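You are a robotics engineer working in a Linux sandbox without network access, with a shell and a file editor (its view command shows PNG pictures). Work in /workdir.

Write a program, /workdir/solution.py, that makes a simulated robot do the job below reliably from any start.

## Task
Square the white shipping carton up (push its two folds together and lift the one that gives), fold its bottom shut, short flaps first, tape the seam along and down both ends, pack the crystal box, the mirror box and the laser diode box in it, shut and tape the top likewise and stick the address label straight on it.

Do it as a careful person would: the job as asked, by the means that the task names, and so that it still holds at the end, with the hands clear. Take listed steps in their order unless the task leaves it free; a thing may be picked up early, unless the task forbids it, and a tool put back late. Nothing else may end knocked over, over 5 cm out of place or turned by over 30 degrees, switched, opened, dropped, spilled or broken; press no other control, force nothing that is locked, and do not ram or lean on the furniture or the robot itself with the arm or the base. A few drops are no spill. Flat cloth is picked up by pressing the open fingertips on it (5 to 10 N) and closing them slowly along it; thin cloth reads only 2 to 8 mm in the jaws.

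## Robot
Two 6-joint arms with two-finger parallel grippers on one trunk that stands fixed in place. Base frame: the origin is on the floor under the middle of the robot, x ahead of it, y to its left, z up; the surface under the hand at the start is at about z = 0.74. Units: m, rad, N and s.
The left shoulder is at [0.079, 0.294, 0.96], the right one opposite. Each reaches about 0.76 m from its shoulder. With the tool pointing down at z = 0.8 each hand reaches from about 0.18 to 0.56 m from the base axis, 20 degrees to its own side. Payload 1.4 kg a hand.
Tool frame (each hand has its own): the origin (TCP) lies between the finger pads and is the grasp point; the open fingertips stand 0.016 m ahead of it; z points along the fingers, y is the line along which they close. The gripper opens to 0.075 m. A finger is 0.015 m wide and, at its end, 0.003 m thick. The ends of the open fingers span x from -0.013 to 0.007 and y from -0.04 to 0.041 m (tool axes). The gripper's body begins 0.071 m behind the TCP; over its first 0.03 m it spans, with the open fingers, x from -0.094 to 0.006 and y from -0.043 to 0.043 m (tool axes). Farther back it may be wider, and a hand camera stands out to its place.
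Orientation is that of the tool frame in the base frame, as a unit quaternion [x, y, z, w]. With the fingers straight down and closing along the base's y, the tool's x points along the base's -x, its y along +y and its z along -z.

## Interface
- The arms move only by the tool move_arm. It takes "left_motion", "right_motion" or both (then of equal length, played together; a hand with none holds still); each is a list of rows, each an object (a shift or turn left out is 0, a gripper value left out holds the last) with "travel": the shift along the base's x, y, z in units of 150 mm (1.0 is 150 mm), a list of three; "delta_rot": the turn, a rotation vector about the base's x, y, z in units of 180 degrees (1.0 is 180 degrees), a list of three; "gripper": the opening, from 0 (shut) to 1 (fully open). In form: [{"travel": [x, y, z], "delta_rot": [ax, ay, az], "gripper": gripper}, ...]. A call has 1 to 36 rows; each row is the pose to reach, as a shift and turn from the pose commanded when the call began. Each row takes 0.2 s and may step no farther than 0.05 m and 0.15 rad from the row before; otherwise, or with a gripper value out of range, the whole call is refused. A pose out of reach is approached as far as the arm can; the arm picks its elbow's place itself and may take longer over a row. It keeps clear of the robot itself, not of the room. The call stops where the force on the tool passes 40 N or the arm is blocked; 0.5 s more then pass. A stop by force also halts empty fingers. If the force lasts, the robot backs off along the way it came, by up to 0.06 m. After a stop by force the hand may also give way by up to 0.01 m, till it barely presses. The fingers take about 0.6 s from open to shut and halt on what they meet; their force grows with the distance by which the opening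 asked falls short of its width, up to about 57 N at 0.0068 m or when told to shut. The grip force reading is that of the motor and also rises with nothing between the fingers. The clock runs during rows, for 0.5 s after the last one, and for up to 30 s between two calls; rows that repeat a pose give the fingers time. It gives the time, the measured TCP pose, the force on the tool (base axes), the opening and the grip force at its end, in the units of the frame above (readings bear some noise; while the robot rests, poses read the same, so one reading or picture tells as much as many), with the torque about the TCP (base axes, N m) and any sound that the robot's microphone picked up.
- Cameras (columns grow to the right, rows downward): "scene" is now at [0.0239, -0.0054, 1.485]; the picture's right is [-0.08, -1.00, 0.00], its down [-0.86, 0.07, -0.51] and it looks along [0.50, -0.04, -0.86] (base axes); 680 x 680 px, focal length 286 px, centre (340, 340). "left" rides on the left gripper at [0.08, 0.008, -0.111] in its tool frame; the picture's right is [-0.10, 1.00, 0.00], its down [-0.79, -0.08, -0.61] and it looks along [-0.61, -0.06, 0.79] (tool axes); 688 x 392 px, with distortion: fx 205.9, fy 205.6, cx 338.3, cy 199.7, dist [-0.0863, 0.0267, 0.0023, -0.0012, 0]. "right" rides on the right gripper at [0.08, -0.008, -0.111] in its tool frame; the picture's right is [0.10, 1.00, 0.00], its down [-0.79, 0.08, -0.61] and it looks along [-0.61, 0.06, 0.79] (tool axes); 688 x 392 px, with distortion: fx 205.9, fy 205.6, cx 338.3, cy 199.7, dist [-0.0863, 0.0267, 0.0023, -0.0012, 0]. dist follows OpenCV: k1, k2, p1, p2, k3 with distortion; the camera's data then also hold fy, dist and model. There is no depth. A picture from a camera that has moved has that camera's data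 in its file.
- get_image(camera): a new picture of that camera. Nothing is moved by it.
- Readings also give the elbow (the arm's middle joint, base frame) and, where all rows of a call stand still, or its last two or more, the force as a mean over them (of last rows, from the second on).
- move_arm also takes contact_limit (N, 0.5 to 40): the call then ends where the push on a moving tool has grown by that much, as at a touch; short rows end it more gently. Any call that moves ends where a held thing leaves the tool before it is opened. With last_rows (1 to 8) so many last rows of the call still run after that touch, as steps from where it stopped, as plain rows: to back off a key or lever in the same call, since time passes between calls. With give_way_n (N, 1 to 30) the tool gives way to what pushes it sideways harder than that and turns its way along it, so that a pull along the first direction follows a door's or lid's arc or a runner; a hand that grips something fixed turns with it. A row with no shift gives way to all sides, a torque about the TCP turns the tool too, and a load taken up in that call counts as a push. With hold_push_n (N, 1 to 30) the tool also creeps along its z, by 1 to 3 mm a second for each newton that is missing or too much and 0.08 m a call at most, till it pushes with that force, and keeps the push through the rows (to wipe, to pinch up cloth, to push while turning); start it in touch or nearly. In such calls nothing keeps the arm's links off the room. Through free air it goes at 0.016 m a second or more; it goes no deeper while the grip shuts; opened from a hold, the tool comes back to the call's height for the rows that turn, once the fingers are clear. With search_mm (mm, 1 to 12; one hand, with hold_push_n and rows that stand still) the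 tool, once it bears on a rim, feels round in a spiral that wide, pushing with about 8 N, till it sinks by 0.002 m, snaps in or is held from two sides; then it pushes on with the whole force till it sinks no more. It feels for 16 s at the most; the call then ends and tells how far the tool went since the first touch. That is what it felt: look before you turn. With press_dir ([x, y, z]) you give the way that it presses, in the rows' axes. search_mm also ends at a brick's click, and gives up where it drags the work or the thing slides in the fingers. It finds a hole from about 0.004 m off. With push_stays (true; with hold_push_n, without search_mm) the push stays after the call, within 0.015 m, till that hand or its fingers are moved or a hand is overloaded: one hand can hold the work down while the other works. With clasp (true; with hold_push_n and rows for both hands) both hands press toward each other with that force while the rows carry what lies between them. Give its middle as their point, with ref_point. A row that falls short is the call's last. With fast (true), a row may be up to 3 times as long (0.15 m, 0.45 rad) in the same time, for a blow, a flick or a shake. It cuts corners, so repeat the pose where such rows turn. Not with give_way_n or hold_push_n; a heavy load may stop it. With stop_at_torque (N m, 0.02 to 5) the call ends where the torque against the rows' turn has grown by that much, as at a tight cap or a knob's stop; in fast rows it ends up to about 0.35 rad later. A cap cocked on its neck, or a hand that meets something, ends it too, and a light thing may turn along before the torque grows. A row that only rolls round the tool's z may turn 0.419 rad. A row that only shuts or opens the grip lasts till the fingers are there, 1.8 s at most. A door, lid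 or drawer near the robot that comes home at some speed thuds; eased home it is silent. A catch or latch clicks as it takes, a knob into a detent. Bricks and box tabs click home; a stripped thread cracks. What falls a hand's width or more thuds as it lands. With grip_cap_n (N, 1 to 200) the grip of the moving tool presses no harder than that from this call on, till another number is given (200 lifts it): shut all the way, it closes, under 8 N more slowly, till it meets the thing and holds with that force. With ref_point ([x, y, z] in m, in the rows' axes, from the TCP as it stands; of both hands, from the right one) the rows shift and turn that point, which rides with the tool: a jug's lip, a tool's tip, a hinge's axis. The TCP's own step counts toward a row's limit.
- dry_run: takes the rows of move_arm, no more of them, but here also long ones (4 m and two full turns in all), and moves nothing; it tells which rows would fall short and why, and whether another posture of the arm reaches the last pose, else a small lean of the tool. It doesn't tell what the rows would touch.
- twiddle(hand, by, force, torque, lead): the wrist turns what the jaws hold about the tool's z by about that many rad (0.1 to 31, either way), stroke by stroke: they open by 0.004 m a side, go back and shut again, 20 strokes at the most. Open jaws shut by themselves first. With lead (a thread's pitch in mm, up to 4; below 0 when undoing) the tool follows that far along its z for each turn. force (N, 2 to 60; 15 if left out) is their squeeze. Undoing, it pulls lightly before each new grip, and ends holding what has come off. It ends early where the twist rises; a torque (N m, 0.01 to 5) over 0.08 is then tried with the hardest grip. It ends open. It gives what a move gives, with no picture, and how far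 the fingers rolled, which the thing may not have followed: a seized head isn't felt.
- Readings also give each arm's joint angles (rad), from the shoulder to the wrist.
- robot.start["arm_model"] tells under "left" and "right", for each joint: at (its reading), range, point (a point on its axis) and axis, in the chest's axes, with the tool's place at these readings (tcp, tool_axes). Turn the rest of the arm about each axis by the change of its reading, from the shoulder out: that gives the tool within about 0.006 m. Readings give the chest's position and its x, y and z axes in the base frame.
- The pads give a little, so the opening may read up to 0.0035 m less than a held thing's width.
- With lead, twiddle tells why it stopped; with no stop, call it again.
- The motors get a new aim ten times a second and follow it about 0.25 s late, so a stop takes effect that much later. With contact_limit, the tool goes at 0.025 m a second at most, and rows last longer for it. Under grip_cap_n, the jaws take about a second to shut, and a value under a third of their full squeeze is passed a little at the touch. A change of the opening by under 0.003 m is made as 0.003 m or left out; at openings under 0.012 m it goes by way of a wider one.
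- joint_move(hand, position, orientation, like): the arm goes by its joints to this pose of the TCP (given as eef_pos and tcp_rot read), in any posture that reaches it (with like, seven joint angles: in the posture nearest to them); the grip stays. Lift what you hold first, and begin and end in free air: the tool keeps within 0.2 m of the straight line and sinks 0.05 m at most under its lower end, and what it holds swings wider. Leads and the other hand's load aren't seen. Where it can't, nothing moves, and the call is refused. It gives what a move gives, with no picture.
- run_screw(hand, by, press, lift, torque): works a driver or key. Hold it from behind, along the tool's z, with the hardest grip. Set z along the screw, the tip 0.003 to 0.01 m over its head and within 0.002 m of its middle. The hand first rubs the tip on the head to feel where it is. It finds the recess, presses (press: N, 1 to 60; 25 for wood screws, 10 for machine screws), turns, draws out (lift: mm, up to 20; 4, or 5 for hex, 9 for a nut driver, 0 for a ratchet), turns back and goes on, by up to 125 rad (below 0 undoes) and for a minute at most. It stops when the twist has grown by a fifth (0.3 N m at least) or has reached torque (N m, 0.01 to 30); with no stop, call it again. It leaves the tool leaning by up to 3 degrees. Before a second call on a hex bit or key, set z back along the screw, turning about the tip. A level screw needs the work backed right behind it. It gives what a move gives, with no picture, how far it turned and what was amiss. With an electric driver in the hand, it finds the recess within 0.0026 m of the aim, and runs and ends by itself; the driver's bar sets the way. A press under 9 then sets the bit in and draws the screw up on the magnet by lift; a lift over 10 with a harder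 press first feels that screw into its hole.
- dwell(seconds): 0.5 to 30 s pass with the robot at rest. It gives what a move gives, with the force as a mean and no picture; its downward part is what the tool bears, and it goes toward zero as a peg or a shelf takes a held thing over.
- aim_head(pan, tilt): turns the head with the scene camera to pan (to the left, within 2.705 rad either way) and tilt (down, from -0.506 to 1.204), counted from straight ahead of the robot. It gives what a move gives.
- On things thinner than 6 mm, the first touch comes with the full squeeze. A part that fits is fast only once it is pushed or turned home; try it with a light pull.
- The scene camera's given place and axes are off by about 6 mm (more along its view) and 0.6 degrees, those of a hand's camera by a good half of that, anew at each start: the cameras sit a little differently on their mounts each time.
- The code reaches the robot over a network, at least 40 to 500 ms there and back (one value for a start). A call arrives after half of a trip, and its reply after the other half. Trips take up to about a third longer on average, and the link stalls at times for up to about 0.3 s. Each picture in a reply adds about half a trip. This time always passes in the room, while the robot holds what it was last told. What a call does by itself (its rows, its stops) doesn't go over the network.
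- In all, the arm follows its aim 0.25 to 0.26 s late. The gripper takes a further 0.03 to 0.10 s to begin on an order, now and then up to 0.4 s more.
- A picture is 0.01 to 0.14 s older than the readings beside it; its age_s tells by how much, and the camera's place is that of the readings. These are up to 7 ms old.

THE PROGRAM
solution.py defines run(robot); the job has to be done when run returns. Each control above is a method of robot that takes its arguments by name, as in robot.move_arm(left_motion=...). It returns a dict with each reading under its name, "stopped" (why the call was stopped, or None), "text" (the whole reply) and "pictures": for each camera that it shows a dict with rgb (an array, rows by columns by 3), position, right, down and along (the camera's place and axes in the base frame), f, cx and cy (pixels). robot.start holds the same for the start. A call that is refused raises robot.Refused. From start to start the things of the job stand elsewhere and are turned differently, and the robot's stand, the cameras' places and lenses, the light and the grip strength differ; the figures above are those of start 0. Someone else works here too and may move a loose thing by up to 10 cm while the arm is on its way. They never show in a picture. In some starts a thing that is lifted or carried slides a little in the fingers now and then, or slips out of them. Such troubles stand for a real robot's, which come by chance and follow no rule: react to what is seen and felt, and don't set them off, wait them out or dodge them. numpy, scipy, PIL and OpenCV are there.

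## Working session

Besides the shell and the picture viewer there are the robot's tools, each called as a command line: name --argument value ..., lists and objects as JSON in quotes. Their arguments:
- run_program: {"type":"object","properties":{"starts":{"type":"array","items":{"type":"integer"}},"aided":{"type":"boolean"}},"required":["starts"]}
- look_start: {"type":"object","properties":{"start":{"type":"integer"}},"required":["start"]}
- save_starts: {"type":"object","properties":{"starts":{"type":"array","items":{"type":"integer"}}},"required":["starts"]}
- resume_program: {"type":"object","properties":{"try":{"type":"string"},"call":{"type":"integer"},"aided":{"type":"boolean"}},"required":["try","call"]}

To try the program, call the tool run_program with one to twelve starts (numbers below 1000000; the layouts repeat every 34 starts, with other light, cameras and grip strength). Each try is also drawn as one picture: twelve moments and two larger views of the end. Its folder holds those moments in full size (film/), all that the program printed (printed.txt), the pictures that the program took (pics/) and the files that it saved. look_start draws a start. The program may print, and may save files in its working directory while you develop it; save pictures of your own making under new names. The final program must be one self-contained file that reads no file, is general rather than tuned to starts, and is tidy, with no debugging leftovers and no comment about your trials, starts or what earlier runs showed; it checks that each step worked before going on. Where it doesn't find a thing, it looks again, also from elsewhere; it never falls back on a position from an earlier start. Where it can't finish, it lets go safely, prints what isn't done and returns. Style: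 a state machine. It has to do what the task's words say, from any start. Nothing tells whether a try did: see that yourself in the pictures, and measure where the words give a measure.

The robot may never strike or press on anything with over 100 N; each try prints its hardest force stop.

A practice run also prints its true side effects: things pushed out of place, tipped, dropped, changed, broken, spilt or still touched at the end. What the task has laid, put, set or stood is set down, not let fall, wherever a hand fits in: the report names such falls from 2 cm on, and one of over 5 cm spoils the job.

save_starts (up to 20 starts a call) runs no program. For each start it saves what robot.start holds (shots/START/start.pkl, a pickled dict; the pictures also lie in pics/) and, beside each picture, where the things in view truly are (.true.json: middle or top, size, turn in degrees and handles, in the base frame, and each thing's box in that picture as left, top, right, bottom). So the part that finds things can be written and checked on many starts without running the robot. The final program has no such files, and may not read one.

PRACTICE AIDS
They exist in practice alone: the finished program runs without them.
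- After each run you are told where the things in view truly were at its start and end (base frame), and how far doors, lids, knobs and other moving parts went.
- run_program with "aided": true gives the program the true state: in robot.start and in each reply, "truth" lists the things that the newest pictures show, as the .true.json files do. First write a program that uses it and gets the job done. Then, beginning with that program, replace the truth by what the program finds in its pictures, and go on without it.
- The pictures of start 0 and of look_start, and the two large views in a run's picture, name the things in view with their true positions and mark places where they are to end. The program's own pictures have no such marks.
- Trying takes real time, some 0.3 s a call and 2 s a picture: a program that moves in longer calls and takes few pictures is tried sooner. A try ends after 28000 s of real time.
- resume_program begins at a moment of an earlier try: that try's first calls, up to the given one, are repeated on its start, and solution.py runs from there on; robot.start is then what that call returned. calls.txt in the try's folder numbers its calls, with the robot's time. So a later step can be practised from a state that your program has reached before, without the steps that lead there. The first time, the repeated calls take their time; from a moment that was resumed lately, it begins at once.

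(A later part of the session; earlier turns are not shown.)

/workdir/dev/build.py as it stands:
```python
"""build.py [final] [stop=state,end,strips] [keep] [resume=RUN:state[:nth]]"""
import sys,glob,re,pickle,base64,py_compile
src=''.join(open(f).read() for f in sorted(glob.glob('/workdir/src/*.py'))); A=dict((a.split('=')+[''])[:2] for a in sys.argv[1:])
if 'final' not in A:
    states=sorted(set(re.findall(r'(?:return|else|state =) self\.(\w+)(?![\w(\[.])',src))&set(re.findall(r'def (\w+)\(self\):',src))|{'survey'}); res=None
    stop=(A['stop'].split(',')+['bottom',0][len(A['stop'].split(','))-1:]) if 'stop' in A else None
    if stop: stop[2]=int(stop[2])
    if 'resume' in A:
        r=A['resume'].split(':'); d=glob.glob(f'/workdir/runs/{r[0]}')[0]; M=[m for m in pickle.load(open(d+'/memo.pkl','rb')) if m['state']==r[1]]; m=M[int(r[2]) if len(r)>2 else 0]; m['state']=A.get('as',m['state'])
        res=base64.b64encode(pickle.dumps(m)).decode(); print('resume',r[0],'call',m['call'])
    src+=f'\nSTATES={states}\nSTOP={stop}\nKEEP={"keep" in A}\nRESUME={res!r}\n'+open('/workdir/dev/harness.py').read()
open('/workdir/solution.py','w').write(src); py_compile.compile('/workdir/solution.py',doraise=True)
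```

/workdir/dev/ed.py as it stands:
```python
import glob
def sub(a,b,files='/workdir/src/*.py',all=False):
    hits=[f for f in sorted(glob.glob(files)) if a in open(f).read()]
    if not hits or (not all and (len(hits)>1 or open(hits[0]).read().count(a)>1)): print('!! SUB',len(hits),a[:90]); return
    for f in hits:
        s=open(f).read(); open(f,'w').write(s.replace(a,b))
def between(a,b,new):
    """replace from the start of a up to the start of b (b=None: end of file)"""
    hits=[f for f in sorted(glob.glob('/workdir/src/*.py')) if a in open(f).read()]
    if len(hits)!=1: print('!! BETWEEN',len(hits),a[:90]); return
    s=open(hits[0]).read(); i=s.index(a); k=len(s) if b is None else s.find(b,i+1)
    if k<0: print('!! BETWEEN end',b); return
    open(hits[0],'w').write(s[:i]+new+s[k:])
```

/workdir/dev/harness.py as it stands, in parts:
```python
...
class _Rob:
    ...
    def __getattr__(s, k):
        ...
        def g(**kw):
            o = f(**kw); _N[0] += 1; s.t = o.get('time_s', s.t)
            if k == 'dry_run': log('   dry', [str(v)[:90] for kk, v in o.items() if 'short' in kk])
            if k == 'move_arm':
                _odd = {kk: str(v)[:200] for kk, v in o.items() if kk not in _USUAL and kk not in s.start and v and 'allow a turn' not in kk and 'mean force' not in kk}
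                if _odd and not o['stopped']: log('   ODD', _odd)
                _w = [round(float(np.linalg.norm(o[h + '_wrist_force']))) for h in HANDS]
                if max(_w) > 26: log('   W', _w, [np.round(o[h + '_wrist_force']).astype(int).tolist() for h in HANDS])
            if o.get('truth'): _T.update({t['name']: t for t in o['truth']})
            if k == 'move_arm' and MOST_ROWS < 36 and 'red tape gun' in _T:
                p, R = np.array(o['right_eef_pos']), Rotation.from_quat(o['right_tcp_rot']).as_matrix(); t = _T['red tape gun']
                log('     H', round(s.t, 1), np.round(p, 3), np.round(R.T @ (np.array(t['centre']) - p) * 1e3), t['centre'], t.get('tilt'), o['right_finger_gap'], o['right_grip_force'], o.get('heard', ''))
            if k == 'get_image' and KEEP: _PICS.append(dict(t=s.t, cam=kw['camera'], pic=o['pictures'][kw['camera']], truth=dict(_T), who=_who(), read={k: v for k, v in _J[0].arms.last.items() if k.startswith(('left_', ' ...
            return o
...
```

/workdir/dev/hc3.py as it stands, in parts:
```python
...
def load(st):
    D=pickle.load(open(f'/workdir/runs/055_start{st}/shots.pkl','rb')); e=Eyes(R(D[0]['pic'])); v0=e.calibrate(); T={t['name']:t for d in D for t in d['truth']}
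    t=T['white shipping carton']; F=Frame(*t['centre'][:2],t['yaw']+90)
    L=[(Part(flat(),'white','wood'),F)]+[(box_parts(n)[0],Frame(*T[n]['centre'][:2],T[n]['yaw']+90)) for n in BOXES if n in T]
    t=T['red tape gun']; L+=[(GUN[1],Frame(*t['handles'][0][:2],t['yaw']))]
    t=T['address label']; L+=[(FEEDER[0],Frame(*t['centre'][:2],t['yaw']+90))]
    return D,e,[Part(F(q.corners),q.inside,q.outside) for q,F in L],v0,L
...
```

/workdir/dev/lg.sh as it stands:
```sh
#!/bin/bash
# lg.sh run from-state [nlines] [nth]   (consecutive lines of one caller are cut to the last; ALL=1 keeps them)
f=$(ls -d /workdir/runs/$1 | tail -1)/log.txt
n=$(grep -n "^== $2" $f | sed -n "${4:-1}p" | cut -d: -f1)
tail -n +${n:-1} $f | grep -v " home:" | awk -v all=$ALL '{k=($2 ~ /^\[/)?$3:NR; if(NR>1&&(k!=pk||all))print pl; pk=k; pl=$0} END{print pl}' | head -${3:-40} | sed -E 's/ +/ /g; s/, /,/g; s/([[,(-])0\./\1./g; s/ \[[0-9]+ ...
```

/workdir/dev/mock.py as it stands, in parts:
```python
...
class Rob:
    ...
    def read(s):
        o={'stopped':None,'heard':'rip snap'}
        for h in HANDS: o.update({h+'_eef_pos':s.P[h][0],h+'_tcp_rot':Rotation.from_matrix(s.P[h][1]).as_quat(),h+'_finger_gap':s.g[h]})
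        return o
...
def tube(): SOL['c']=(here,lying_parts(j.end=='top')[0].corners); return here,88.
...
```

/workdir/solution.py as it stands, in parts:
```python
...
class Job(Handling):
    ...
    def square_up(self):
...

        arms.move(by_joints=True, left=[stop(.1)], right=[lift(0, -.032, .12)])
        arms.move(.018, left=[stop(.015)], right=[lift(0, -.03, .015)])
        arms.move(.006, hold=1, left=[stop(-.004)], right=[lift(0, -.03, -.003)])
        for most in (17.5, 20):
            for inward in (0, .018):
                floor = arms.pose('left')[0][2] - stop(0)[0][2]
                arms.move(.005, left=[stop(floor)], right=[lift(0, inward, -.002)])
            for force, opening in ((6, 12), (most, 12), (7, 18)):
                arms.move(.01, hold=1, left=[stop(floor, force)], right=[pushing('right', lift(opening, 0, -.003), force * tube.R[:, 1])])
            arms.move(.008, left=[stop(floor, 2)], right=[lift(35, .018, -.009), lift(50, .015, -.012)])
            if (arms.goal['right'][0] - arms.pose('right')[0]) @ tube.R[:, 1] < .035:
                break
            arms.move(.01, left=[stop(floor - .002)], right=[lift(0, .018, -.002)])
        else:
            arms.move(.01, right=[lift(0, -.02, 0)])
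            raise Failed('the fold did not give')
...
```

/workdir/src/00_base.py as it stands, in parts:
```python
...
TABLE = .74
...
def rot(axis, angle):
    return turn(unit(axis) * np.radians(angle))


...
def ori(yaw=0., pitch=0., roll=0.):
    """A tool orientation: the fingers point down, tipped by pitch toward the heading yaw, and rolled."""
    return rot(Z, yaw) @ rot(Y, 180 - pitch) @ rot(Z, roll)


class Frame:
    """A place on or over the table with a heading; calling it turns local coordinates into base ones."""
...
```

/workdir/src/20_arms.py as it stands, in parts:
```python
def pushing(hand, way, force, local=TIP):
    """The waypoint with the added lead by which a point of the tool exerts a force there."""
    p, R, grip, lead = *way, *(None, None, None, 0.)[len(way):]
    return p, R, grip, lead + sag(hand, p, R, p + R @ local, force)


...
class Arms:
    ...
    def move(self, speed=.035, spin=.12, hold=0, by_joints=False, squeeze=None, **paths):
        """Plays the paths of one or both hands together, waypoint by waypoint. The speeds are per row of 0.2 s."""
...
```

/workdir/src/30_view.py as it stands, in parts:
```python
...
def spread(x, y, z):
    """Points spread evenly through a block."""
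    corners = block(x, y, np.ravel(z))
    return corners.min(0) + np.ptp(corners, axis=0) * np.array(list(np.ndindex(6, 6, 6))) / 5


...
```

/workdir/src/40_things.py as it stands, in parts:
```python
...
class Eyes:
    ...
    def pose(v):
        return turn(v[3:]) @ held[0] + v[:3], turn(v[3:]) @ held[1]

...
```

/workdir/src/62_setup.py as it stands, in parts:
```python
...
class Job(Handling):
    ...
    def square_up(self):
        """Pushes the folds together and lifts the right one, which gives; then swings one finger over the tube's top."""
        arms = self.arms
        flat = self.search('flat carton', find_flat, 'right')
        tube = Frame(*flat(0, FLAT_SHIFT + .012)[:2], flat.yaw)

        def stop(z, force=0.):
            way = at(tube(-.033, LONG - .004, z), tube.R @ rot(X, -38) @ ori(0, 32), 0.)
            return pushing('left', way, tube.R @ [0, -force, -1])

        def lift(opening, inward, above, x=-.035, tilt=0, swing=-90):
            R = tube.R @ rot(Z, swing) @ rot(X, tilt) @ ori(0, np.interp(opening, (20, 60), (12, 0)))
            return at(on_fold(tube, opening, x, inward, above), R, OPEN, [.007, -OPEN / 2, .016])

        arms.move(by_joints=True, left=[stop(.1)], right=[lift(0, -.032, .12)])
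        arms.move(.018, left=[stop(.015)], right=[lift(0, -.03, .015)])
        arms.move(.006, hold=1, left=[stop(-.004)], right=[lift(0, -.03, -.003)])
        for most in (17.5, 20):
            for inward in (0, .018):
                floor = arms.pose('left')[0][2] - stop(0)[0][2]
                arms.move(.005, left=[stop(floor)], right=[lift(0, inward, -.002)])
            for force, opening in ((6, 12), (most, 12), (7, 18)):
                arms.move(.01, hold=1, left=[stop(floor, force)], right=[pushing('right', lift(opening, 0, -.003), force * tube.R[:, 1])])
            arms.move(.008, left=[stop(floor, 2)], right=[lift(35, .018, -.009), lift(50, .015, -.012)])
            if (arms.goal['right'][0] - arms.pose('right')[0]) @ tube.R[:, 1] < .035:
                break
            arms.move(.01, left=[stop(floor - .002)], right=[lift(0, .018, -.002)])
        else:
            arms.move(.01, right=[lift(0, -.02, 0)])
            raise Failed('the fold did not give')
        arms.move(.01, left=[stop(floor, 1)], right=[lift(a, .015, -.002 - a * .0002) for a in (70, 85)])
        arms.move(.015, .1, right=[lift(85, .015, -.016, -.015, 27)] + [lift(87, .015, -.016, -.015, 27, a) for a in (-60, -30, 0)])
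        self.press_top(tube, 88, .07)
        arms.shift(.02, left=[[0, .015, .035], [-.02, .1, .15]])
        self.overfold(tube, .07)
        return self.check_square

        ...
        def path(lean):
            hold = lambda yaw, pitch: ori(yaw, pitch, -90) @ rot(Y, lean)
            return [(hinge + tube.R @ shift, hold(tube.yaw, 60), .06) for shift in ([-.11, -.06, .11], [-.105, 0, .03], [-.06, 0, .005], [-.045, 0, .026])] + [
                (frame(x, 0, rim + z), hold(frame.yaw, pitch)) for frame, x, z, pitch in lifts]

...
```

```bash
cd /workdir && python3 dev/build.py stop=check_square,bottom,0 resume=117_start42:square_up && sed -i 's/if max(_w) > 26:/if max(_w) > 6:/; s/for force, opening in ((6, 12), (most, 12), (7, 18)):/for force, opening in ((6, 12), (10,12), (12,12), (13,12),(14,12),(15,12),(16,12),(most, 12), (7, 18)):/' solution.py && sed -n 25,60p dev/harness.py | cut -c1-220
```

```text
resume 117_start42 call 77
class _Rob:
    def __init__(s, r): s.r = r; s.start = r.start; s.Refused = r.Refused; s.t = r.start['time_s']
    def __getattr__(s, k):
        f = getattr(s.r, k)
        def g(**kw):
            o = f(**kw); _N[0] += 1; s.t = o.get('time_s', s.t)
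            if k == 'dry_run': log('   dry', [str(v)[:90] for kk, v in o.items() if 'short' in kk])
            if k == 'move_arm':
                _odd = {kk: str(v)[:200] for kk, v in o.items() if kk not in _USUAL and kk not in s.start and v and 'allow a turn' not in kk and 'mean force' not in kk}
                if _odd and not o['stopped']: log('   ODD', _odd)
                _w = [round(float(np.linalg.norm(o[h + '_wrist_force']))) for h in HANDS]
                if max(_w) > 26: log('   W', _w, [np.round(o[h + '_wrist_force']).astype(int).tolist() for h in HANDS])
            if o.get('truth'): _T.update({t['name']: t for t in o['truth']})
            if k == 'move_arm' and MOST_ROWS < 36 and 'red tape gun' in _T:
                p, R = np.array(o['right_eef_pos']), Rotation.from_quat(o['right_tcp_rot']).as_matrix(); t = _T['red tape gun']
                log('     H', round(s.t, 1), np.round(p, 3), np.round(R.T @ (np.array(t['centre']) - p) * 1e3), t['centre'], t.get('tilt'), o['right_finger_gap'], o['right_grip_force'], o.get('heard', ''))
            if k == 'get_image' and KEEP: _PICS.append(dict(t=s.t, cam=kw['camera'], pic=o['pictures'][kw['camera']], truth=dict(_T), who=_who(), read={k: v for k, v in _J[0].arms.last.items() if k.startswith(('left_', '
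            return o
        return g
_PICS = []
def _who():
    f = _sys._getframe(2); L = []
    while f:
        if isinstance(f.f_locals.get('self'), Handling) and f.f_code.co_name not in ('run', 'w'): L.append(f'{f.f_code.co_name}:{f.f_lineno}')
        f = f.f_back
    return '<'.join(L[:2])
_mv = Arms.move
def _move(s, *a, **k):
    try: _mv(s, *a, **k)
    finally:
        o = f'  {_N[0]} [{s.robot.t:.0f}] {_who()}'
        for h in HANDS:
            if h in k:
                p, R = s.pose(h); g = s.goal[h]
                o += f" {h[0]} e{np.round((p - g[0]) * 1e3).astype(int).tolist()} a{np.degrees(np.linalg.norm(rotvec(R @ g[1].T))):.0f} F{np.round(s.push(h)).astype(int).tolist()} g{s.gap(h) * 1e3:.0f} m{np.degrees(s.mar
                lag = (s.aim[h][0] - s.reading(h)[0]) * 1e3
```

resume_program --try "117_start42" --call 77 --aided true

```text
start 42: the program ran to its end; ended at 142 s after 19 calls; force stops 1, the hardest at 40 N; side effects: none; picture: runs/119_start42/film.png
truly, at the start (base frame, m): white shipping carton middle [0.451, -0.086, 0.742], turned -88.0 degrees; crystal box middle [0.419, 0.29, 0.757], turned -51.0 degrees; white shipping carton inside top [0.407, -0.088, 0.818], turned -88.0 degrees; mirror box middle [0.345, 0.068, 0.757], turned -61.0 degrees; laser diode box middle [0.363, 0.187, 0.755], turned -13.0 degrees; address label middle [0.552, 0.12, 0.815], turned -83.0 degrees; white shipping carton front bottom flap middle [0.362, -0.089, 0.742], turned to 0.0 degrees (shut 90.0, open 0.0); white shipping carton left bottom flap middle [0.365, -0.054, 0.748], turned to 0.0 degrees (shut 90.0, open 0.0); white shipping carton back bottom flap middle [0.368, -0.239, 0.751], turned to 0.0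 degrees (shut 90.0, open 0.0); white shipping carton left wall middle [0.45, -0.051, 0.748], turned to 2.0 degrees (shut 90.0, open 0.0); white shipping carton back wall middle [0.457, -0.236, 0.751], turned to 178.0 degrees (shut 90.0, open 0.0); label feeder middle [0.578, 0.123, 0.777], turned -83.0 degrees; white shipping carton left top flap middle [0.535, -0.047, 0.748], turned to 0.0 degrees (shut 90.0, open 0.0); white shipping carton front top flap middle [0.54, -0.082, 0.742], turned to 0.0 degrees (shut 90.0, open 0.0); white shipping carton back top flap middle [0.546, -0.232, 0.751], turned to 0.0 degrees (shut 90.0, open 0.0)
truly, at the end (base frame, m): white shipping carton middle [0.419, -0.116, 0.742], turned -87.0 degrees; crystal box middle [0.419, 0.29, 0.757], turned -51.0 degrees; white shipping carton inside top [0.374, -0.119, 0.818], turned -87.0 degrees; mirror box middle [0.323, 0.329, 0.757], turned -83.0 degrees; laser diode box middle [0.363, 0.187, 0.755], turned -13.0 degrees; address label middle [0.552, 0.12, 0.815], turned -83.0 degrees; red tape gun middle [0.384, -0.553, 0.769], turned -110.0 degrees; white shipping carton back bottom flap middle [0.339, -0.271, 0.751], turned to 0.1 degrees (shut 90.0, open 0.0); white shipping carton back wall middle [0.428, -0.266, 0.751], turned to 178.0 degrees (shut 90.0, open 0.0); white shipping carton back top flap middle [0.516, -0.26, 0.751], turned to 0.1 degrees (shut 90.0, open 0.0); label feeder middle [0.578, 0.123, 0.777], turned -83.0 degrees
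truly, parts that move: white shipping carton front bottom flap turns from 90 (shut) to 0 (open) degrees: 0 at the start, 0 to 1.5 on the way, 0.9 at the end; white shipping carton left bottom flap turns from 90 (shut) to 0 (open) degrees: 0 at the start, -0.6 to 0.4 on the way, -0.5 at the end; white shipping carton back bottom flap turns from 90 (shut) to 0 (open) degrees: 0 at the start, -0.1 to 0.1 on the way, 0.1 at the end; white shipping carton left wall turns from 90 (shut) to 0 (open) degrees: 2 at the start, 2 to 15.6 on the way, 2 at the end; white shipping carton back wall turns from 90 (shut) to 0 (open) degrees: 178 at the start, 164.4 to 178 on the way, 178 at the end; white shipping carton left top flap turns from 90 (shut) to 0 (open) degrees: 0 at the start, -0.1 to 0 on the way, -0.1 at the end; white shipping carton front top flap turns from 90 (shut) to 0 (open) degrees: 0 at the start, 0 to 0.5 on the way, 0.5 at the end; white shipping carton back top flap turns from 90 (shut) to 0 (open) degrees: 0 at the start, 0 to 0.1 on the way, 0.1 at the end
square_up: the arm was stopped (stopped in row 2 (left hand): the force on the tool passed its limit at 40 N (the readings are from after the stop); the commanded pose is now the measured one)
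The job is at its end.
```

```bash
cd /workdir && ALL=1 dev/lg.sh "119*" 'square_up' 36 1 | grep -v ODD | tail -n +3 | cut -c1-200
```

```text
 79 :1223 l e[-4,5,-5] F[1,-2,-2] g0 r e[-1,1,1] F[0,0,0] g75 | C[.419,-.095,.742] y-90 w2
 80 :1224 l e[-6,6,-7] F[1,-1,-1] g0 r e[1,0,3] F[0,0,-2] g75 | C[.419,-.095,.742] y-90 w2
 W [15,1] [[-5,8,12],[0,1,1]]
 81 :1225 l e[-4,4,5] F[6,-9,-13] g0 r e[1,0,2] F[0,0,-1] g75 | C[.419,-.095,.742] y-90 w2
 W [10,4] [[-4,5,7],[0,-3,1]]
 82 :1229 l e[-4,4,1] F[4,-5,-7] g0 r e[0,-10,0] F[0,2,0] g75 | C[.419,-.093,.742] y-90 w2
 W [10,7] [[-5,6,6],[3,-6,-3]]
 83 :1229 l e[-4,5,0] F[3,-5,-7] g0 r e[1,-17,1] F[0,3,0] g75 | C[.42,-.083,.742] y-90 w2
 W [10,7] [[-2,9,4],[0,-7,1]]
 84 :1231 l e[-4,2,1] F[3,-10,-6] g0 r e[2,1,0] F[0,6,0] g75 | C[.421,-.083,.751] y-89 t5 w2
 W [14,12] [[-3,13,3],[2,-12,0]]
 85 :1231 l e[-4,0,2] F[3,-14,-5] g0 LAG65 r e[3,3,3] F[0,10,-1] g75 LAG67 | C[.422,-.082,.752] y-89 t5 w2
 W [16,15] [[-2,16,5],[1,-15,1]]
 86 :1231 l e[-3,0,3] F[2,-16,-5] g0 LAG79 r e[4,3,4] F[0,12,-2] g75 LAG80 | C[.422,-.082,.753] y-89 t5 w2
 W [16,15] [[-1,16,3],[1,-15,2]]
 87 :1231 l e[-3,-1,3] F[2,-17,-5] g0 LAG86 r e[6,6,6] F[0,13,-3] g75 LAG84 | C[.423,-.083,.743] y-89 t1 w16
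 88 :1231 l e[0,0,0] F[0,0,0] g0 r e[0,0,0] F[0,0,0] g75 stopped in row 2 (left hand): the force on the tool passed its limit at 40 N (the readings are from after the sto
!! square_up Failed('the arm was stopped (stopped in row 2 (left hand): the force on the tool passed its limit at 40 N (the readings are from after the stop); the command
 89 :867 r e[-2,10,0] F[0,-1,0] g75 | C[.419,-.116,.742] y-87 w2
 90 :870 r e[-2,10,0] F[0,-1,0] g75 | C[.419,-.116,.742] y-87 w2
 91 :872 r e[-5,12,-4] F[0,-2,2] g75 | C[.419,-.116,.742] y-87 w2
 93 :867 l e[2,6,-3] F[0,-1,0] g0 | C[.419,-.116,.742] y-87 w2
 94 :870 l e[3,1,1] F[0,-1,-1] g12 | C[.419,-.116,.742] y-87 w2
 95 :872 l e[4,28,-20] a7 F[-1,-5,1] g12 | C[.419,-.116,.742] y-87 w2
== check_square bottom call 96 t 142 | C[.419,-.116,.742] y-87 w2
END C[.419,-.116,.742] y-87 w2 {'left': [.2,1.8,-.5,.5,.2,1.3,2.1,-1.5,6.9],'right': [.1,-.9,1.2,-.2,-.6,-.5,5.3,-.1,-2.5]}
```

```bash
cd /workdir && python3 - <<'E'
import sys; sys.path.insert(0,'dev')
from ed import *
sub("""        for most in (17.5, 20):
            for inward in (0, .018):
                floor = arms.pose('left')[0][2] - stop(0)[0][2]
                arms.move(.005, left=[stop(floor)], right=[lift(0, inward, -.002)])
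""","""        floor = arms.pose('left')[0][2] - stop(0)[0][2]
        for most in (16.5, 20):
            arms.move(.008, left=[stop(floor)], right=[lift(0, .018, -.002)])
""")
sub("""            arms.move(.01, left=[stop(floor - .002)], right=[lift(0, .018, -.002)])
""","")
sub("""pushing('left', way, tube.R @ [0, -force, -1])""","""pushing('left', way, tube.R @ [0, -force, -1 - .3 * force])""")
E
python3 dev/build.py stop=check_square,bottom,0 resume=117_start42:square_up
```

```text
resume 117_start42 call 77
```

resume_program --try "117_start42" --call 77 --aided true

```text
start 42: the program ran to its end; ended at 137 s after 15 calls; force stops 1, the hardest at 40 N; side effects: none; picture: runs/120_start42/film.png
truly, at the start (base frame, m): white shipping carton middle [0.451, -0.086, 0.742], turned -88.0 degrees; crystal box middle [0.419, 0.29, 0.757], turned -51.0 degrees; white shipping carton inside top [0.407, -0.088, 0.818], turned -88.0 degrees; mirror box middle [0.345, 0.068, 0.757], turned -61.0 degrees; laser diode box middle [0.363, 0.187, 0.755], turned -13.0 degrees; address label middle [0.552, 0.12, 0.815], turned -83.0 degrees; white shipping carton front bottom flap middle [0.362, -0.089, 0.742], turned to 0.0 degrees (shut 90.0, open 0.0); white shipping carton left bottom flap middle [0.365, -0.054, 0.748], turned to 0.0 degrees (shut 90.0, open 0.0); white shipping carton back bottom flap middle [0.368, -0.239, 0.751], turned to 0.0 degrees (shut 90.0, open 0.0); white shipping carton left wall middle [0.45, -0.051, 0.748], turned to 2.0 degrees (shut 90.0, open 0.0); white shipping carton back wall middle [0.457, -0.236, 0.751], turned to 178.0 degrees (shut 90.0, open 0.0); label feeder middle [0.578, 0.123, 0.777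], turned -83.0 degrees; white shipping carton left top flap middle [0.535, -0.047, 0.748], turned to 0.0 degrees (shut 90.0, open 0.0); white shipping carton front top flap middle [0.54, -0.082, 0.742], turned to 0.0 degrees (shut 90.0, open 0.0); white shipping carton back top flap middle [0.546, -0.232, 0.751], turned to 0.0 degrees (shut 90.0, open 0.0)
truly, at the end (base frame, m): white shipping carton middle [0.404, -0.1, 0.742], turned -95.0 degrees; crystal box middle [0.419, 0.29, 0.757], turned -51.0 degrees; white shipping carton inside top [0.36, -0.096, 0.818], turned -95.0 degrees; mirror box middle [0.323, 0.329, 0.757], turned -83.0 degrees; laser diode box middle [0.363, 0.187, 0.755], turned -13.0 degrees; address label middle [0.552, 0.12, 0.815], turned -83.0 degrees; red tape gun middle [0.384, -0.553, 0.769], turned -110.0 degrees; white shipping carton right bottom flap middle [0.302, -0.276, 0.745], turned to 0.5 degrees (shut 90.0, open 0.0); white shipping carton back bottom flap middle [0.302, -0.241, 0.751], turned to -0.2 degrees (shut 90.0, open 0.0); white shipping carton back wall middle [0.39, -0.249, 0.751], turned to 178.0 degrees (shut 90.0, open 0.0); white shipping carton back top flap middle [0.479, -0.258, 0.751], turned to 0.1 degrees (shut 90.0, open 0.0); white shipping carton left bottom flap middle [0.323, -0.057, 0.749], turned to -0.8 degrees (shut 90.0, open 0.0); label feeder middle [0.578, 0.123, 0.777], turned -83.0 degrees
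truly, parts that move: white shipping carton front bottom flap turns from 90 (shut) to 0 (open) degrees: 0 at the start, 0 to 1.1 on the way, 1 at the end; white shipping carton left bottom flap turns from 90 (shut) to 0 (open) degrees: 0 at the start, -0.9 to 0.4 on the way, -0.8 at the end; white shipping carton back bottom flap turns from 90 (shut) to 0 (open) degrees: 0 at the start, -0.3 to 0 on the way, -0.2 at the end; white shipping carton left wall turns from 90 (shut) to 0 (open) degrees: 2 at the start, 2 to 2.9 on the way, 2 at the end; white shipping carton back wall turns from 90 (shut) to 0 (open) degrees: 178 at the start, 177.1 to 178 on the way, 178 at the end; white shipping carton left top flap turns from 90 (shut) to 0 (open) degrees: 0 at the start, 0 to 0 on the way, 0 at the end; white shipping carton front top flap turns from 90 (shut) to 0 (open) degrees: 0 at the start, 0 to 0.4 on the way, 0.4 at the end; white shipping carton back top flap turns from 90 (shut) to 0 (open) degrees: 0 at the start, 0 to 0.1 on the way, 0.1 at the end
square_up: the arm was stopped (stopped in row 9 (left hand): the force on the tool passed its limit at 40 N (the readings are from after the stop); the commanded pose is now the measured one)
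The job is at its end.
```

```bash
cd /workdir && ALL=1 dev/lg.sh "120*" 'square_up' 20 1 | grep -v ODD | tail -n +5 | cut -c1-200
```

```text
 81 :1225 l e[-6,5,5] F[7,-10,-14] g0 r e[1,0,3] F[0,0,-1] g75 | C[.419,-.095,.742] y-90 w2
 82 :1228 l e[-6,5,0] F[4,-6,-9] g0 r e[1,-17,1] F[0,3,0] g75 | C[.42,-.082,.742] y-90 w2
 83 :1230 l e[-6,2,1] F[3,-11,-9] g0 r e[3,1,0] F[0,6,0] g75 | C[.421,-.082,.751] y-89 t5 w2
 84 :1230 l e[0,0,0] F[0,0,0] g0 r e[0,0,0] F[0,0,0] g75 stopped in row 9 (left hand): the force on the tool passed its limit at 40 N (the readings are from after the sto
!! square_up Failed('the arm was stopped (stopped in row 9 (left hand): the force on the tool passed its limit at 40 N (the readings are from after the stop); the command
 85 :867 r e[-2,9,1] F[0,-1,0] g75 | C[.421,-.084,.743] y-91 t1 w2
 86 :870 r e[-2,9,1] F[0,-1,0] g75 | C[.418,-.087,.744] y-92 t1 w2
 87 :872 r e[-6,12,-4] F[0,-2,2] g75 | C[.414,-.09,.745] y-95 t1 w2
 89 :867 l e[-4,-4,1] F[0,1,1] g0 | C[.409,-.095,.745] y-95 t2 w2
 90 :870 l e[-4,-4,0] F[0,1,1] g12 | C[.408,-.101,.747] y-96 t3 w3
```

```bash
cd /workdir && python3 - <<'E'
import sys; sys.path.insert(0,'dev')
from ed import *
sub("for most in (16.5, 20):","for most in (17.5, 20):")
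sub("[0, -force, -1 - .3 * force]","[0, -force, -1]")
sub("tube.R @ rot(X, -38) @ ori(0, 32), 0.)","tube.R @ rot(X, -28) @ ori(0, 28), 0.)")
E
python3 dev/build.py stop=check_square,bottom,0 resume=117_start42:square_up
```

```text
resume 117_start42 call 77
```

resume_program --try "117_start42" --call 77 --aided true

```text
start 42: the program ran to its end; ended at 164 s after 18 calls; force stops 0; side effects: none; picture: runs/121_start42/film.png
truly, at the start (base frame, m): white shipping carton middle [0.451, -0.086, 0.742], turned -88.0 degrees; crystal box middle [0.419, 0.29, 0.757], turned -51.0 degrees; white shipping carton inside top [0.407, -0.088, 0.818], turned -88.0 degrees; mirror box middle [0.345, 0.068, 0.757], turned -61.0 degrees; laser diode box middle [0.363, 0.187, 0.755], turned -13.0 degrees; address label middle [0.552, 0.12, 0.815], turned -83.0 degrees; white shipping carton front bottom flap middle [0.362, -0.089, 0.742], turned to 0.0 degrees (shut 90.0, open 0.0); white shipping carton left bottom flap middle [0.365, -0.054, 0.748], turned to 0.0 degrees (shut 90.0, open 0.0); white shipping carton back bottom flap middle [0.368, -0.239, 0.751], turned to 0.0 degrees (shut 90.0, open 0.0); white shipping carton left wall middle [0.45, -0.051, 0.748], turned to 2.0 degrees (shut 90.0, open 0.0); white shipping carton back wall middle [0.457, -0.236, 0.751], turned to 178.0 degrees (shut 90.0, open 0.0); label feeder middle [0.578, 0.123, 0.777], turned -83.0 degrees; white shipping carton left top flap middle [0.535, -0.047, 0.748], turned to 0.0 degrees (shut 90.0, open 0.0); white shipping carton front top flap middle [0.54, -0.082, 0.742], turned to 0.0 degrees (shut 90.0, open 0.0); white shipping carton back top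 flap middle [0.546, -0.232, 0.751], turned to 0.0 degrees (shut 90.0, open 0.0)
truly, at the end (base frame, m): white shipping carton middle [0.414, -0.088, 0.742], turned -94.0 degrees; crystal box middle [0.419, 0.29, 0.757], turned -51.0 degrees; white shipping carton inside top [0.369, -0.084, 0.818], turned -94.0 degrees; mirror box middle [0.323, 0.329, 0.757], turned -83.0 degrees; laser diode box middle [0.363, 0.187, 0.755], turned -13.0 degrees; address label middle [0.553, 0.12, 0.815], turned -83.0 degrees; red tape gun middle [0.384, -0.553, 0.769], turned -110.0 degrees; white shipping carton left bottom flap middle [0.337, 0.032, 0.819], turned to 1.3 degrees (shut 90.0, open 0.0); white shipping carton right bottom flap middle [0.321, -0.191, 0.819], turned to -1.2 degrees (shut 90.0, open 0.0); white shipping carton left wall middle [0.422, 0.027, 0.819], turned to 92.1 degrees (shut 90.0, open 0.0); white shipping carton right wall middle [0.406, -0.196, 0.819], turned to 92.1 degrees (shut 90.0, open 0.0); white shipping carton back bottom flap middle [0.325, -0.076, 0.895], turned to -0.2 degrees (shut 90.0, open 0.0); white shipping carton left top flap middle [0.507, 0.02, 0.819], turned to 1.2 degrees (shut 90.0, open 0.0); white shipping carton right top flap middle [0.49, -0.202, 0.819], turned to -0.0 degrees (shut 90.0, open 0.0); white shipping carton back wall middle [0.414, -0.082, 0.895], turned to 87.9 degrees (shut 90.0, open 0.0); label feeder middle [0.578, 0.123, 0.777], turned -83.0 degrees
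truly, parts that move: white shipping carton front bottom flap turns from 90 (shut) to 0 (open) degrees: 0 at the start, 0 to 3.9 on the way, 1.3 at the end; white shipping carton left bottom flap turns from 90 (shut) to 0 (open) degrees: 0 at the start, -0.6 to 1.7 on the way, 1.3 at the end; white shipping carton back bottom flap turns from 90 (shut) to 0 (open) degrees: 0 at the start, -0.2 to 0 on the way, -0.2 at the end; white shipping carton left wall turns from 90 (shut) to 0 (open) degrees: 2 at the start, 2 to 135 on the way, 92.1 at the end; white shipping carton back wall turns from 90 (shut) to 0 (open) degrees: 178 at the start, 45 to 178 on the way, 87.9 at the end; white shipping carton left top flap turns from 90 (shut) to 0 (open) degrees: 0 at the start, 0 to 8.5 on the way, 1.2 at the end; white shipping carton front top flap turns from 90 (shut) to 0 (open) degrees: 0 at the start, 0 to 0.2 on the way, 0.2 at the end; white shipping carton back top flap turns from 90 (shut) to 0 (open) degrees: 0 at the start, -4.6 to 0 on the way, -1.3 at the end
The job is at its end.
```

```bash
cd /workdir && ALL=1 dev/lg.sh "121*" 'square_up' 20 1 | grep -v ODD | tail -n +5 | cut -c1-200
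```

```text
 81 :1225 l e[-5,4,5] F[5,-6,-11] g0 r e[1,0,3] F[0,0,-1] g75 | C[.419,-.095,.742] y-90 w2
 82 :1228 l e[-4,4,0] F[2,-3,-6] g0 r e[2,-17,0] F[0,3,0] g75 | C[.419,-.082,.742] y-89 w2
 83 :1230 l e[-5,2,2] F[2,-9,-6] g0 r e[1,1,-1] F[0,6,1] g75 | C[.419,-.081,.751] y-89 t5 w2
 84 :1230 l e[-4,-3,4] F[2,-21,-5] g0 LAG135 r e[7,11,12] a6 F[0,17,-6] g75 LAG108 | C[.421,-.082,.743] y-88 t2 w18
 85 :1230 l e[-4,0,2] F[2,-10,-5] g0 LAG53 r e[4,4,2] F[0,7,-1] g75 | C[.42,-.083,.742] y-89 t1 w20
 86 :1231 l e[-4,2,1] F[2,-4,-5] g0 r e[2,-23,-2] a5 F[0,4,0] g75 | C[.419,-.084,.742] y-89 w46
 87 :1237 l e[-4,2,1] F[2,-3,-5] g0 r e[0,-11,1] F[0,2,-1] g75 m19 | C[.419,-.086,.743] y-89 t1 w89
 88 :1238 r e[1,-7,0] F[0,2,-1] g75 | C[.424,-.084,.743] y-87 t1 w92
 89 :1245 r e[1,-1,0] F[0,1,-9] g75 | C[.425,-.083,.743] y-87 t1 w91
 90 :1240 l e[-1,0,-3] F[-1,1,2] g0 | C[.424,-.083,.742] y-86 w90
 91 :1250 r e[-12,-13,6] F[1,4,-12] g74 | C[.412,-.094,.745] y-95 t4 w135 frb=4 bat=-5 let=8
 93 :1252 r e[1,0,-2] F[0,0,1] g75 | C[.414,-.088,.742] y-94 w93
 94 :1253 r e[2,0,-1] F[0,0,0] g75 | C[.414,-.088,.742] y-94 w92
== check_square bottom call 95 t 164 | C[.414,-.088,.742] y-94 w92
END C[.414,-.088,.742] y-94 w92 {'left': [.2,1.8,-.5,.5,.2,1.3,2.1,-1.5,6.9],'right': [.1,-.9,1.2,-.2,-.6,-.5,5.3,-.1,-2.5]}
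```

```bash
cd /workdir && ls shots | tr '\n' ' '; cat dev/lib.py | head -50; python3 - <<'E'
import json,glob,numpy as np
f=sorted(glob.glob('/workdir/shots/0/pics/*scene*.true.json'))[0]
d=json.load(open(f)); print(type(d)); 
for t in (d if isinstance(d,list) else d.get('things',d)): 
    if t['name'] in('label feeder','address label'): print(t)
E
```

```text
0 1 10 11 12 13 14 15 16 17 18 19 2 20 21 22 23 24 25 26 27 28 29 3 30 31 32 33 4 5 6 7 8 9 import glob,sys,pickle
exec(''.join(open(f).read() for f in sorted(glob.glob('/workdir/src/[0-5]*.py'))))
log=lambda *a:None
def views(run,cam='scene'):
    d=sorted(glob.glob(f'/workdir/runs/{run}'))[-1]; M=pickle.load(open(d+'/memo.pkl','rb'))[-1]; E=M['eyes']
    for i,p in enumerate(pickle.load(open(d+'/pics.pkl','rb'))):
        if p['cam']!=cam or p['who'].startswith('survey') or '<survey' in p['who']: continue
        P,R=camera_pose(p['pic'],E['mount'][cam])
        if cam!='scene':
            rd=np.array(p['read'][cam+'_eef_pos']),Rotation.from_quat(p['read'][cam+'_tcp_rot']).as_matrix(); e=M['arms']['error'][cam]
            a,b=tool_pose(cam,joints(cam,*rd)+e[:6]); p['tool']=(a+e[6:],b); P,R=carry(P,R,rd,p['tool'])
        yield i,View(p['pic'],P,R).sort_colours(E['white'],E['wood']),p
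import json,re
def run_view(run,name):
    """a scene picture of a run, from its pics folder"""
    d=sorted(glob.glob(f'/workdir/runs/{run}'))[-1]; E=pickle.load(open(d+'/memo.pkl','rb'))[-1]['eyes']
    shot=json.load(open(f'{d}/pics/{name}.json')); shot['rgb']=cv2.imread(f'{d}/pics/{name}.png')[...,::-1]
    return View(shot,*camera_pose(shot,E['mount'][name.split('_')[1]])).sort_colours(E['white'],E['wood'])
def job_of(run,k=1):
    d=sorted(glob.glob(f'/workdir/runs/{run}'))[-1]; return pickle.load(open(d+'/memo.pkl','rb'))[k]['job']
<class 'dict'>
{'name': 'address label', 'centre': [0.585, 0.142, 0.815], 'size': [0.076, 0.114, 0.0], 'yaw': -89.0, 'tilt': 0, 'foot_top_z': [0.814, 0.816], 'box': [261, 281, 288, 313]}
{'name': 'label feeder', 'centre': [0.611, 0.142, 0.777], 'size': [0.12, 0.118, 0.075], 'yaw': -89.0, 'tilt': 0, 'foot_top_z': [0.74, 0.815], 'box': [256, 275, 298, 318]}
```

```bash
cd /workdir && python3 - <<'E'
import json,glob,sys
sys.path.insert(0,'dev')
exec(open('dev/lib.py').read())
for n in range(34):
    T={}
    for f in glob.glob(f'shots/{n}/pics/*.true.json'):
        d=json.load(open(f)); L=[v for v in d.values() if isinstance(v,list)][0]
        T.update({t['name']:t for t in L})
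    l=T.get('address label')
    if not l: print(n,'none'); continue
    F=Frame(*l['centre'][:2],l['yaw']+90)
    lab=F(spread((-.057,.057),.038,.075)); fe=F(spread((-.033,.085),.059,(0,.075)))
    # the angle at which the left wall/top flap (hinge y=.027, x up to .546) meets them
    out=[]
    for P in (lab,fe):
        m=P[P[:,0]<.546]
        if len(m)==0: out.append(None); continue
        dy,dz=m[:,1]-.027,m[:,2]-TABLE; k=np.hypot(dy,dz)<.152
        out.append(round(float((90+np.degrees(np.arctan2(dy[k],dz[k]))).min())) if k.any() else None)
    print(n,l['centre'][:2],l['yaw'],out,'minx %.3f miny %.3f'%(fe[:,0].min(),fe[:,1].min()),'<<<' if any(o and o<138 for o in out) else '')
E
```

```text
0 [0.585, 0.142] -89.0 [135, None] minx 0.551 miny 0.082 <<<
1 [0.586, 0.11] -108.0 [127, 116] minx 0.536 miny 0.028 <<<
2 [0.57, -0.101] -139.0 [31, 0] minx 0.504 miny -0.204 <<<
3 [0.655, 0.12] -90.0 [None, None] minx 0.622 miny 0.061 
4 [0.523, 0.136] -103.0 [133, 123] minx 0.478 miny 0.059 <<<
5 [0.505, 0.17] -90.0 [144, 138] minx 0.472 miny 0.111 
6 [0.58, 0.163] -103.0 [145, 139] minx 0.535 miny 0.086 
7 [0.606, 0.107] -88.0 [None, None] minx 0.571 miny 0.047 
8 [0.552, 0.12] -83.0 [123, 112] minx 0.512 miny 0.057 <<<
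9 [0.448, 0.225] -89.0 [None, 157] minx 0.414 miny 0.165 
10 [0.586, 0.17] -65.0 [143, None] minx 0.531 miny 0.103 
11 [0.652, 0.147] -120.0 [None, None] minx 0.594 miny 0.053 
12 [0.581, 0.14] -72.0 [128, 147] minx 0.531 miny 0.074 <<<
13 [0.593, 0.132] -111.0 [140, 129] minx 0.541 miny 0.046 <<<
14 [0.535, 0.155] -97.0 [140, 132] minx 0.495 miny 0.086 <<<
15 [0.412, 0.32] -95.0 [None, None] minx 0.374 miny 0.254 
16 [0.59, 0.167] -90.0 [144, None] minx 0.557 miny 0.108 
17 [0.628, 0.215] -103.0 [None, None] minx 0.583 miny 0.138 
18 [0.499, 0.163] -91.0 [142, 136] minx 0.465 miny 0.103 <<<
19 [0.622, 0.098] -90.0 [None, None] minx 0.589 miny 0.039 
20 [0.578, 0.125] -105.0 [133, 123] minx 0.531 miny 0.046 <<<
21 [0.441, 0.209] -92.0 [None, 148] minx 0.406 miny 0.147 
22 [0.544, 0.237] -89.0 [None, 174] minx 0.510 miny 0.177 
23 [0.53, 0.256] -91.0 [None, None] minx 0.496 miny 0.196 
24 [0.49, 0.161] -76.0 [138, 133] minx 0.444 miny 0.096 <<<
25 [0.686, 0.099] -83.0 [None, None] minx 0.646 miny 0.036 
26 [0.582, 0.09] -111.0 [118, 105] minx 0.530 miny 0.004 <<<
27 [0.588, 0.117] -94.0 [127, None] minx 0.551 miny 0.052 <<<
28 [0.679, 0.121] -98.0 [None, None] minx 0.638 miny 0.051 
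29 [0.602, 0.085] -97.0 [110, None] minx 0.562 miny 0.016 <<<
30 [0.602, 0.1] -103.0 [123, None] minx 0.557 miny 0.023 <<<
31 [0.427, 0.201] -77.0 [149, 145] minx 0.382 miny 0.136 
32 [0.569, 0.141] -126.0 [140, 128] minx 0.508 miny 0.043 <<<
33 [0.615, -0.052] -114.0 [None, None] minx 0.561 miny -0.140 
```

```bash
cd /workdir && python3 - <<'E'
import sys; sys.path.insert(0,'dev')
from ed import *
sub("""        arms.move(.01, left=[stop(floor, 1)], right=[lift(a, .015, -.002 - a * .0002) for a in (70, 85)])
""","""        for opening in (62, 74, 85):
            tube = Frame(*tube(0, -.02)[:2], tube.yaw)
            arms.move(.007, left=[stop(floor + .004, 1.5)], right=[lift(opening, .015, -.002 - opening * .0002)])
""")
sub('''"""Pushes the folds together and lifts the right one, which gives; then swings one finger over the tube's top."""''',
'''"""Pushes the folds together and lifts the right one, which gives; then swings one finger over the tube's top.

        As it opens, the tube is slid to the right, away from the feeder.
        """''')
E
python3 dev/build.py stop=fold_short_flaps,bottom,0 resume=117_start54:square_up
```

```text
resume 117_start54 call 63
```

resume_program --try "117_start54" --call 63 --aided true

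```text
start 54: the program ran to its end; ended at 395 s after 145 calls; force stops 0; side effects: none; picture: runs/122_start54/film.png
truly, at the start (base frame, m): white shipping carton middle [0.41, -0.111, 0.742], turned -88.0 degrees; crystal box middle [0.315, 0.209, 0.757], turned 171.0 degrees; white shipping carton inside top [0.365, -0.113, 0.818], turned -88.0 degrees; mirror box middle [0.371, 0.118, 0.757], turned -10.0 degrees; laser diode box middle [0.462, 0.199, 0.755], turned 42.0 degrees; address label middle [0.578, 0.125, 0.815], turned -105.0 degrees; white shipping carton left bottom flap middle [0.324, -0.079, 0.748], turned to 0.0 degrees (shut 90.0, open 0.0); white shipping carton front bottom flap middle [0.321, -0.114, 0.742], turned to 0.0 degrees (shut 90.0, open 0.0); white shipping carton left wall middle [0.409, -0.076, 0.748], turned to 2.0 degrees (shut 90.0, open 0.0); white shipping carton back bottom flap middle [0.326, -0.264, 0.751], turned to 0.0 degrees (shut 90.0, open 0.0); white shipping carton back wall middle [0.415, -0.261, 0.751], turned to 178.0 degrees (shut 90.0, open 0.0); white shipping carton left top flap middle [0.493, -0.073, 0.748], turned to 0.0 degrees (shut 90.0, open 0.0); white shipping carton front top flap middle [0.498, -0.108, 0.742], turned to 0.0 degrees (shut 90.0, open 0.0); white shipping carton back top flap middle [0.503, -0.258, 0.751], turned to 0.0 degrees (shut 90.0, open 0.0); label feeder middle [0.604, 0.119, 0.777], turned -105.0 degrees
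truly, at the end (base frame, m): white shipping carton middle [0.415, -0.044, 0.742], turned -89.0 degrees; crystal box middle [0.315, 0.209, 0.757], turned 171.0 degrees; white shipping carton inside top [0.37, -0.045, 0.818], turned -89.0 degrees; mirror box middle [0.403, 0.329, 0.757], turned -85.0 degrees; laser diode box middle [0.462, 0.199, 0.755], turned 42.0 degrees; address label middle [0.578, 0.125, 0.815], turned -105.0 degrees; red tape gun middle [0.384, -0.546, 0.769], turned -111.0 degrees; white shipping carton right bottom flap middle [0.334, -0.225, 0.773], turned to 1.0 degrees (shut 90.0, open 0.0); white shipping carton back bottom flap middle [0.329, -0.183, 0.806], turned to -0.4 degrees (shut 90.0, open 0.0); white shipping carton left bottom flap middle [0.329, -0.003, 0.776], turned to -0.8 degrees (shut 90.0, open 0.0); white shipping carton right wall middle [0.419, -0.223, 0.772], turned to 23.7 degrees (shut 90.0, open 0.0); white shipping carton back wall middle [0.418, -0.181, 0.806], turned to 156.3 degrees (shut 90.0, open 0.0); white shipping carton left wall middle [0.414, -0.002, 0.776], turned to 23.7 degrees (shut 90.0, open 0.0); white shipping carton front bottom flap middle [0.326, -0.046, 0.742], turned to 1.1 degrees (shut 90.0, open 0.0)
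truly, parts that move: white shipping carton left bottom flap turns from 90 (shut) to 0 (open) degrees: 0 at the start, -0.9 to 0.4 on the way, -0.8 at the end; white shipping carton front bottom flap turns from 90 (shut) to 0 (open) degrees: 0 at the start, 0 to 1.9 on the way, 1.1 at the end; white shipping carton left wall turns from 90 (shut) to 0 (open) degrees: 2 at the start, 2 to 63.8 on the way, 23.7 at the end; white shipping carton back bottom flap turns from 90 (shut) to 0 (open) degrees: 0 at the start, -0.4 to 0 on the way, -0.4 at the end; white shipping carton back wall turns from 90 (shut) to 0 (open) degrees: 178 at the start, 116.2 to 178 on the way, 156.3 at the end; white shipping carton left top flap turns from 90 (shut) to 0 (open) degrees: 0 at the start, 0 to 0 on the way, -0 at the end; white shipping carton front top flap turns from 90 (shut) to 0 (open) degrees: 0 at the start, 0 to 0.7 on the way, 0.7 at the end; white shipping carton back top flap turns from 90 (shut) to 0 (open) degrees: 0 at the start, 0 to 0 on the way, -0 at the end
square_up: the arm was stopped (stopped in row 12 (left hand): the arm was blocked (hand on something outside); the commanded pose is now the measured one)
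check_square: the opened carton is not to be seen
check_square: the opened carton is not to be seen
check_square: the opened carton is not to be seen
check_square: the opened carton is not to be seen
Not done: check_square (bottom) and all that follows it.
```

```bash
cd /workdir && ALL=1 dev/lg.sh "122*" 'square_up' 40 1 | grep -v ODD | tail -n +5 | cut -c1-200; python3 dev/build.py stop=fold_short_flaps,bottom,0 resume=117_start50:square_up
```

```text
 67 :1228 l e[-5,4,6] F[5,-7,-13] g0 r e[3,-1,3] F[0,0,-2] g75 | C[.41,-.111,.742] y-88 w2
 68 :1231 l e[-5,4,1] F[3,-4,-7] g0 r e[6,-18,3] F[0,3,-1] g75 | C[.411,-.101,.742] y-88 w2
 69 :1233 l e[-5,2,2] F[3,-10,-7] g0 LAG49 r e[5,3,0] F[-1,6,1] g75 | C[.411,-.098,.75] y-88 t4 w2
 70 :1233 l e[0,0,0] F[0,0,0] g0 r e[0,0,0] F[0,0,0] g75 stopped in row 12 (left hand): the arm was blocked (hand on something outside); the commanded pose is now the mea
!! square_up Failed('the arm was stopped (stopped in row 12 (left hand): the arm was blocked (hand on something outside); the commanded pose is now the measured one)')
 71 :867 r e[-2,7,0] F[0,-1,0] g75 | C[.412,-.101,.742] y-86 w2
 72 :870 r e[-2,7,0] F[0,-1,0] g75 | C[.412,-.101,.742] y-86 w2
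 73 :872 r e[-6,11,-5] F[0,-2,2] g75 | C[.412,-.102,.742] y-86 w2
 75 :867 l e[-2,-4,2] F[1,0,-1] g0 | C[.411,-.105,.742] y-85 w2
 76 :870 l e[-1,-5,3] F[0,1,0] g12 | C[.412,-.112,.742] y-84 w2
 77 :872 l e[-1,-6,1] F[-1,2,2] g12 | C[.412,-.112,.742] y-84 w2
== check_square bottom call 78 t 144 | C[.412,-.112,.742] y-84 w2
== slide_flat bottom call 79 t 144 | C[.412,-.112,.742] y-84 w2
 ? find_flat (.420,-.186,5.9) T(.412,-.112,6.0)
== square_up bottom call 80 t 144 | C[.412,-.112,.742] y-84 w2
 ? find_flat (.420,-.186,5.9) T(.412,-.112,6.0)
 82 :1226 l e[-6,7,-2] F[2,-3,-5] g0 r e[-3,3,-1] F[0,0,0] g75 | C[.412,-.112,.742] y-84 w2
 83 :1227 l e[-5,5,-3] F[1,-2,-3] g0 r e[3,4,18] F[1,-1,-9] g75 | C[.412,-.112,.742] y-84 w2
 84 :1228 l e[-5,6,6] F[6,-8,-15] g0 r e[3,3,34] F[3,-1,-17] g75 | C[.412,-.112,.742] y-84 w2
 85 :1231 l e[-5,5,1] F[3,-4,-8] g0 r e[-2,-4,10] F[1,1,-6] g75 | C[.413,-.109,.746] y-85 t2 w2
 86 :1233 l e[9,-38,31] a11 F[1,-3,-3] g0 r e[-17,45,-1] a11 F[0,-1,2] g75 | C[.417,-.112,.742] y-86 w2
 87 :1233 l e[6,-110,113] a35 F[1,-3,-1] g0 r e[-43,118,21] a31 F[0,-1,1] g75 | C[.417,-.112,.742] y-86 w2
resume 117_start50 call 91
```

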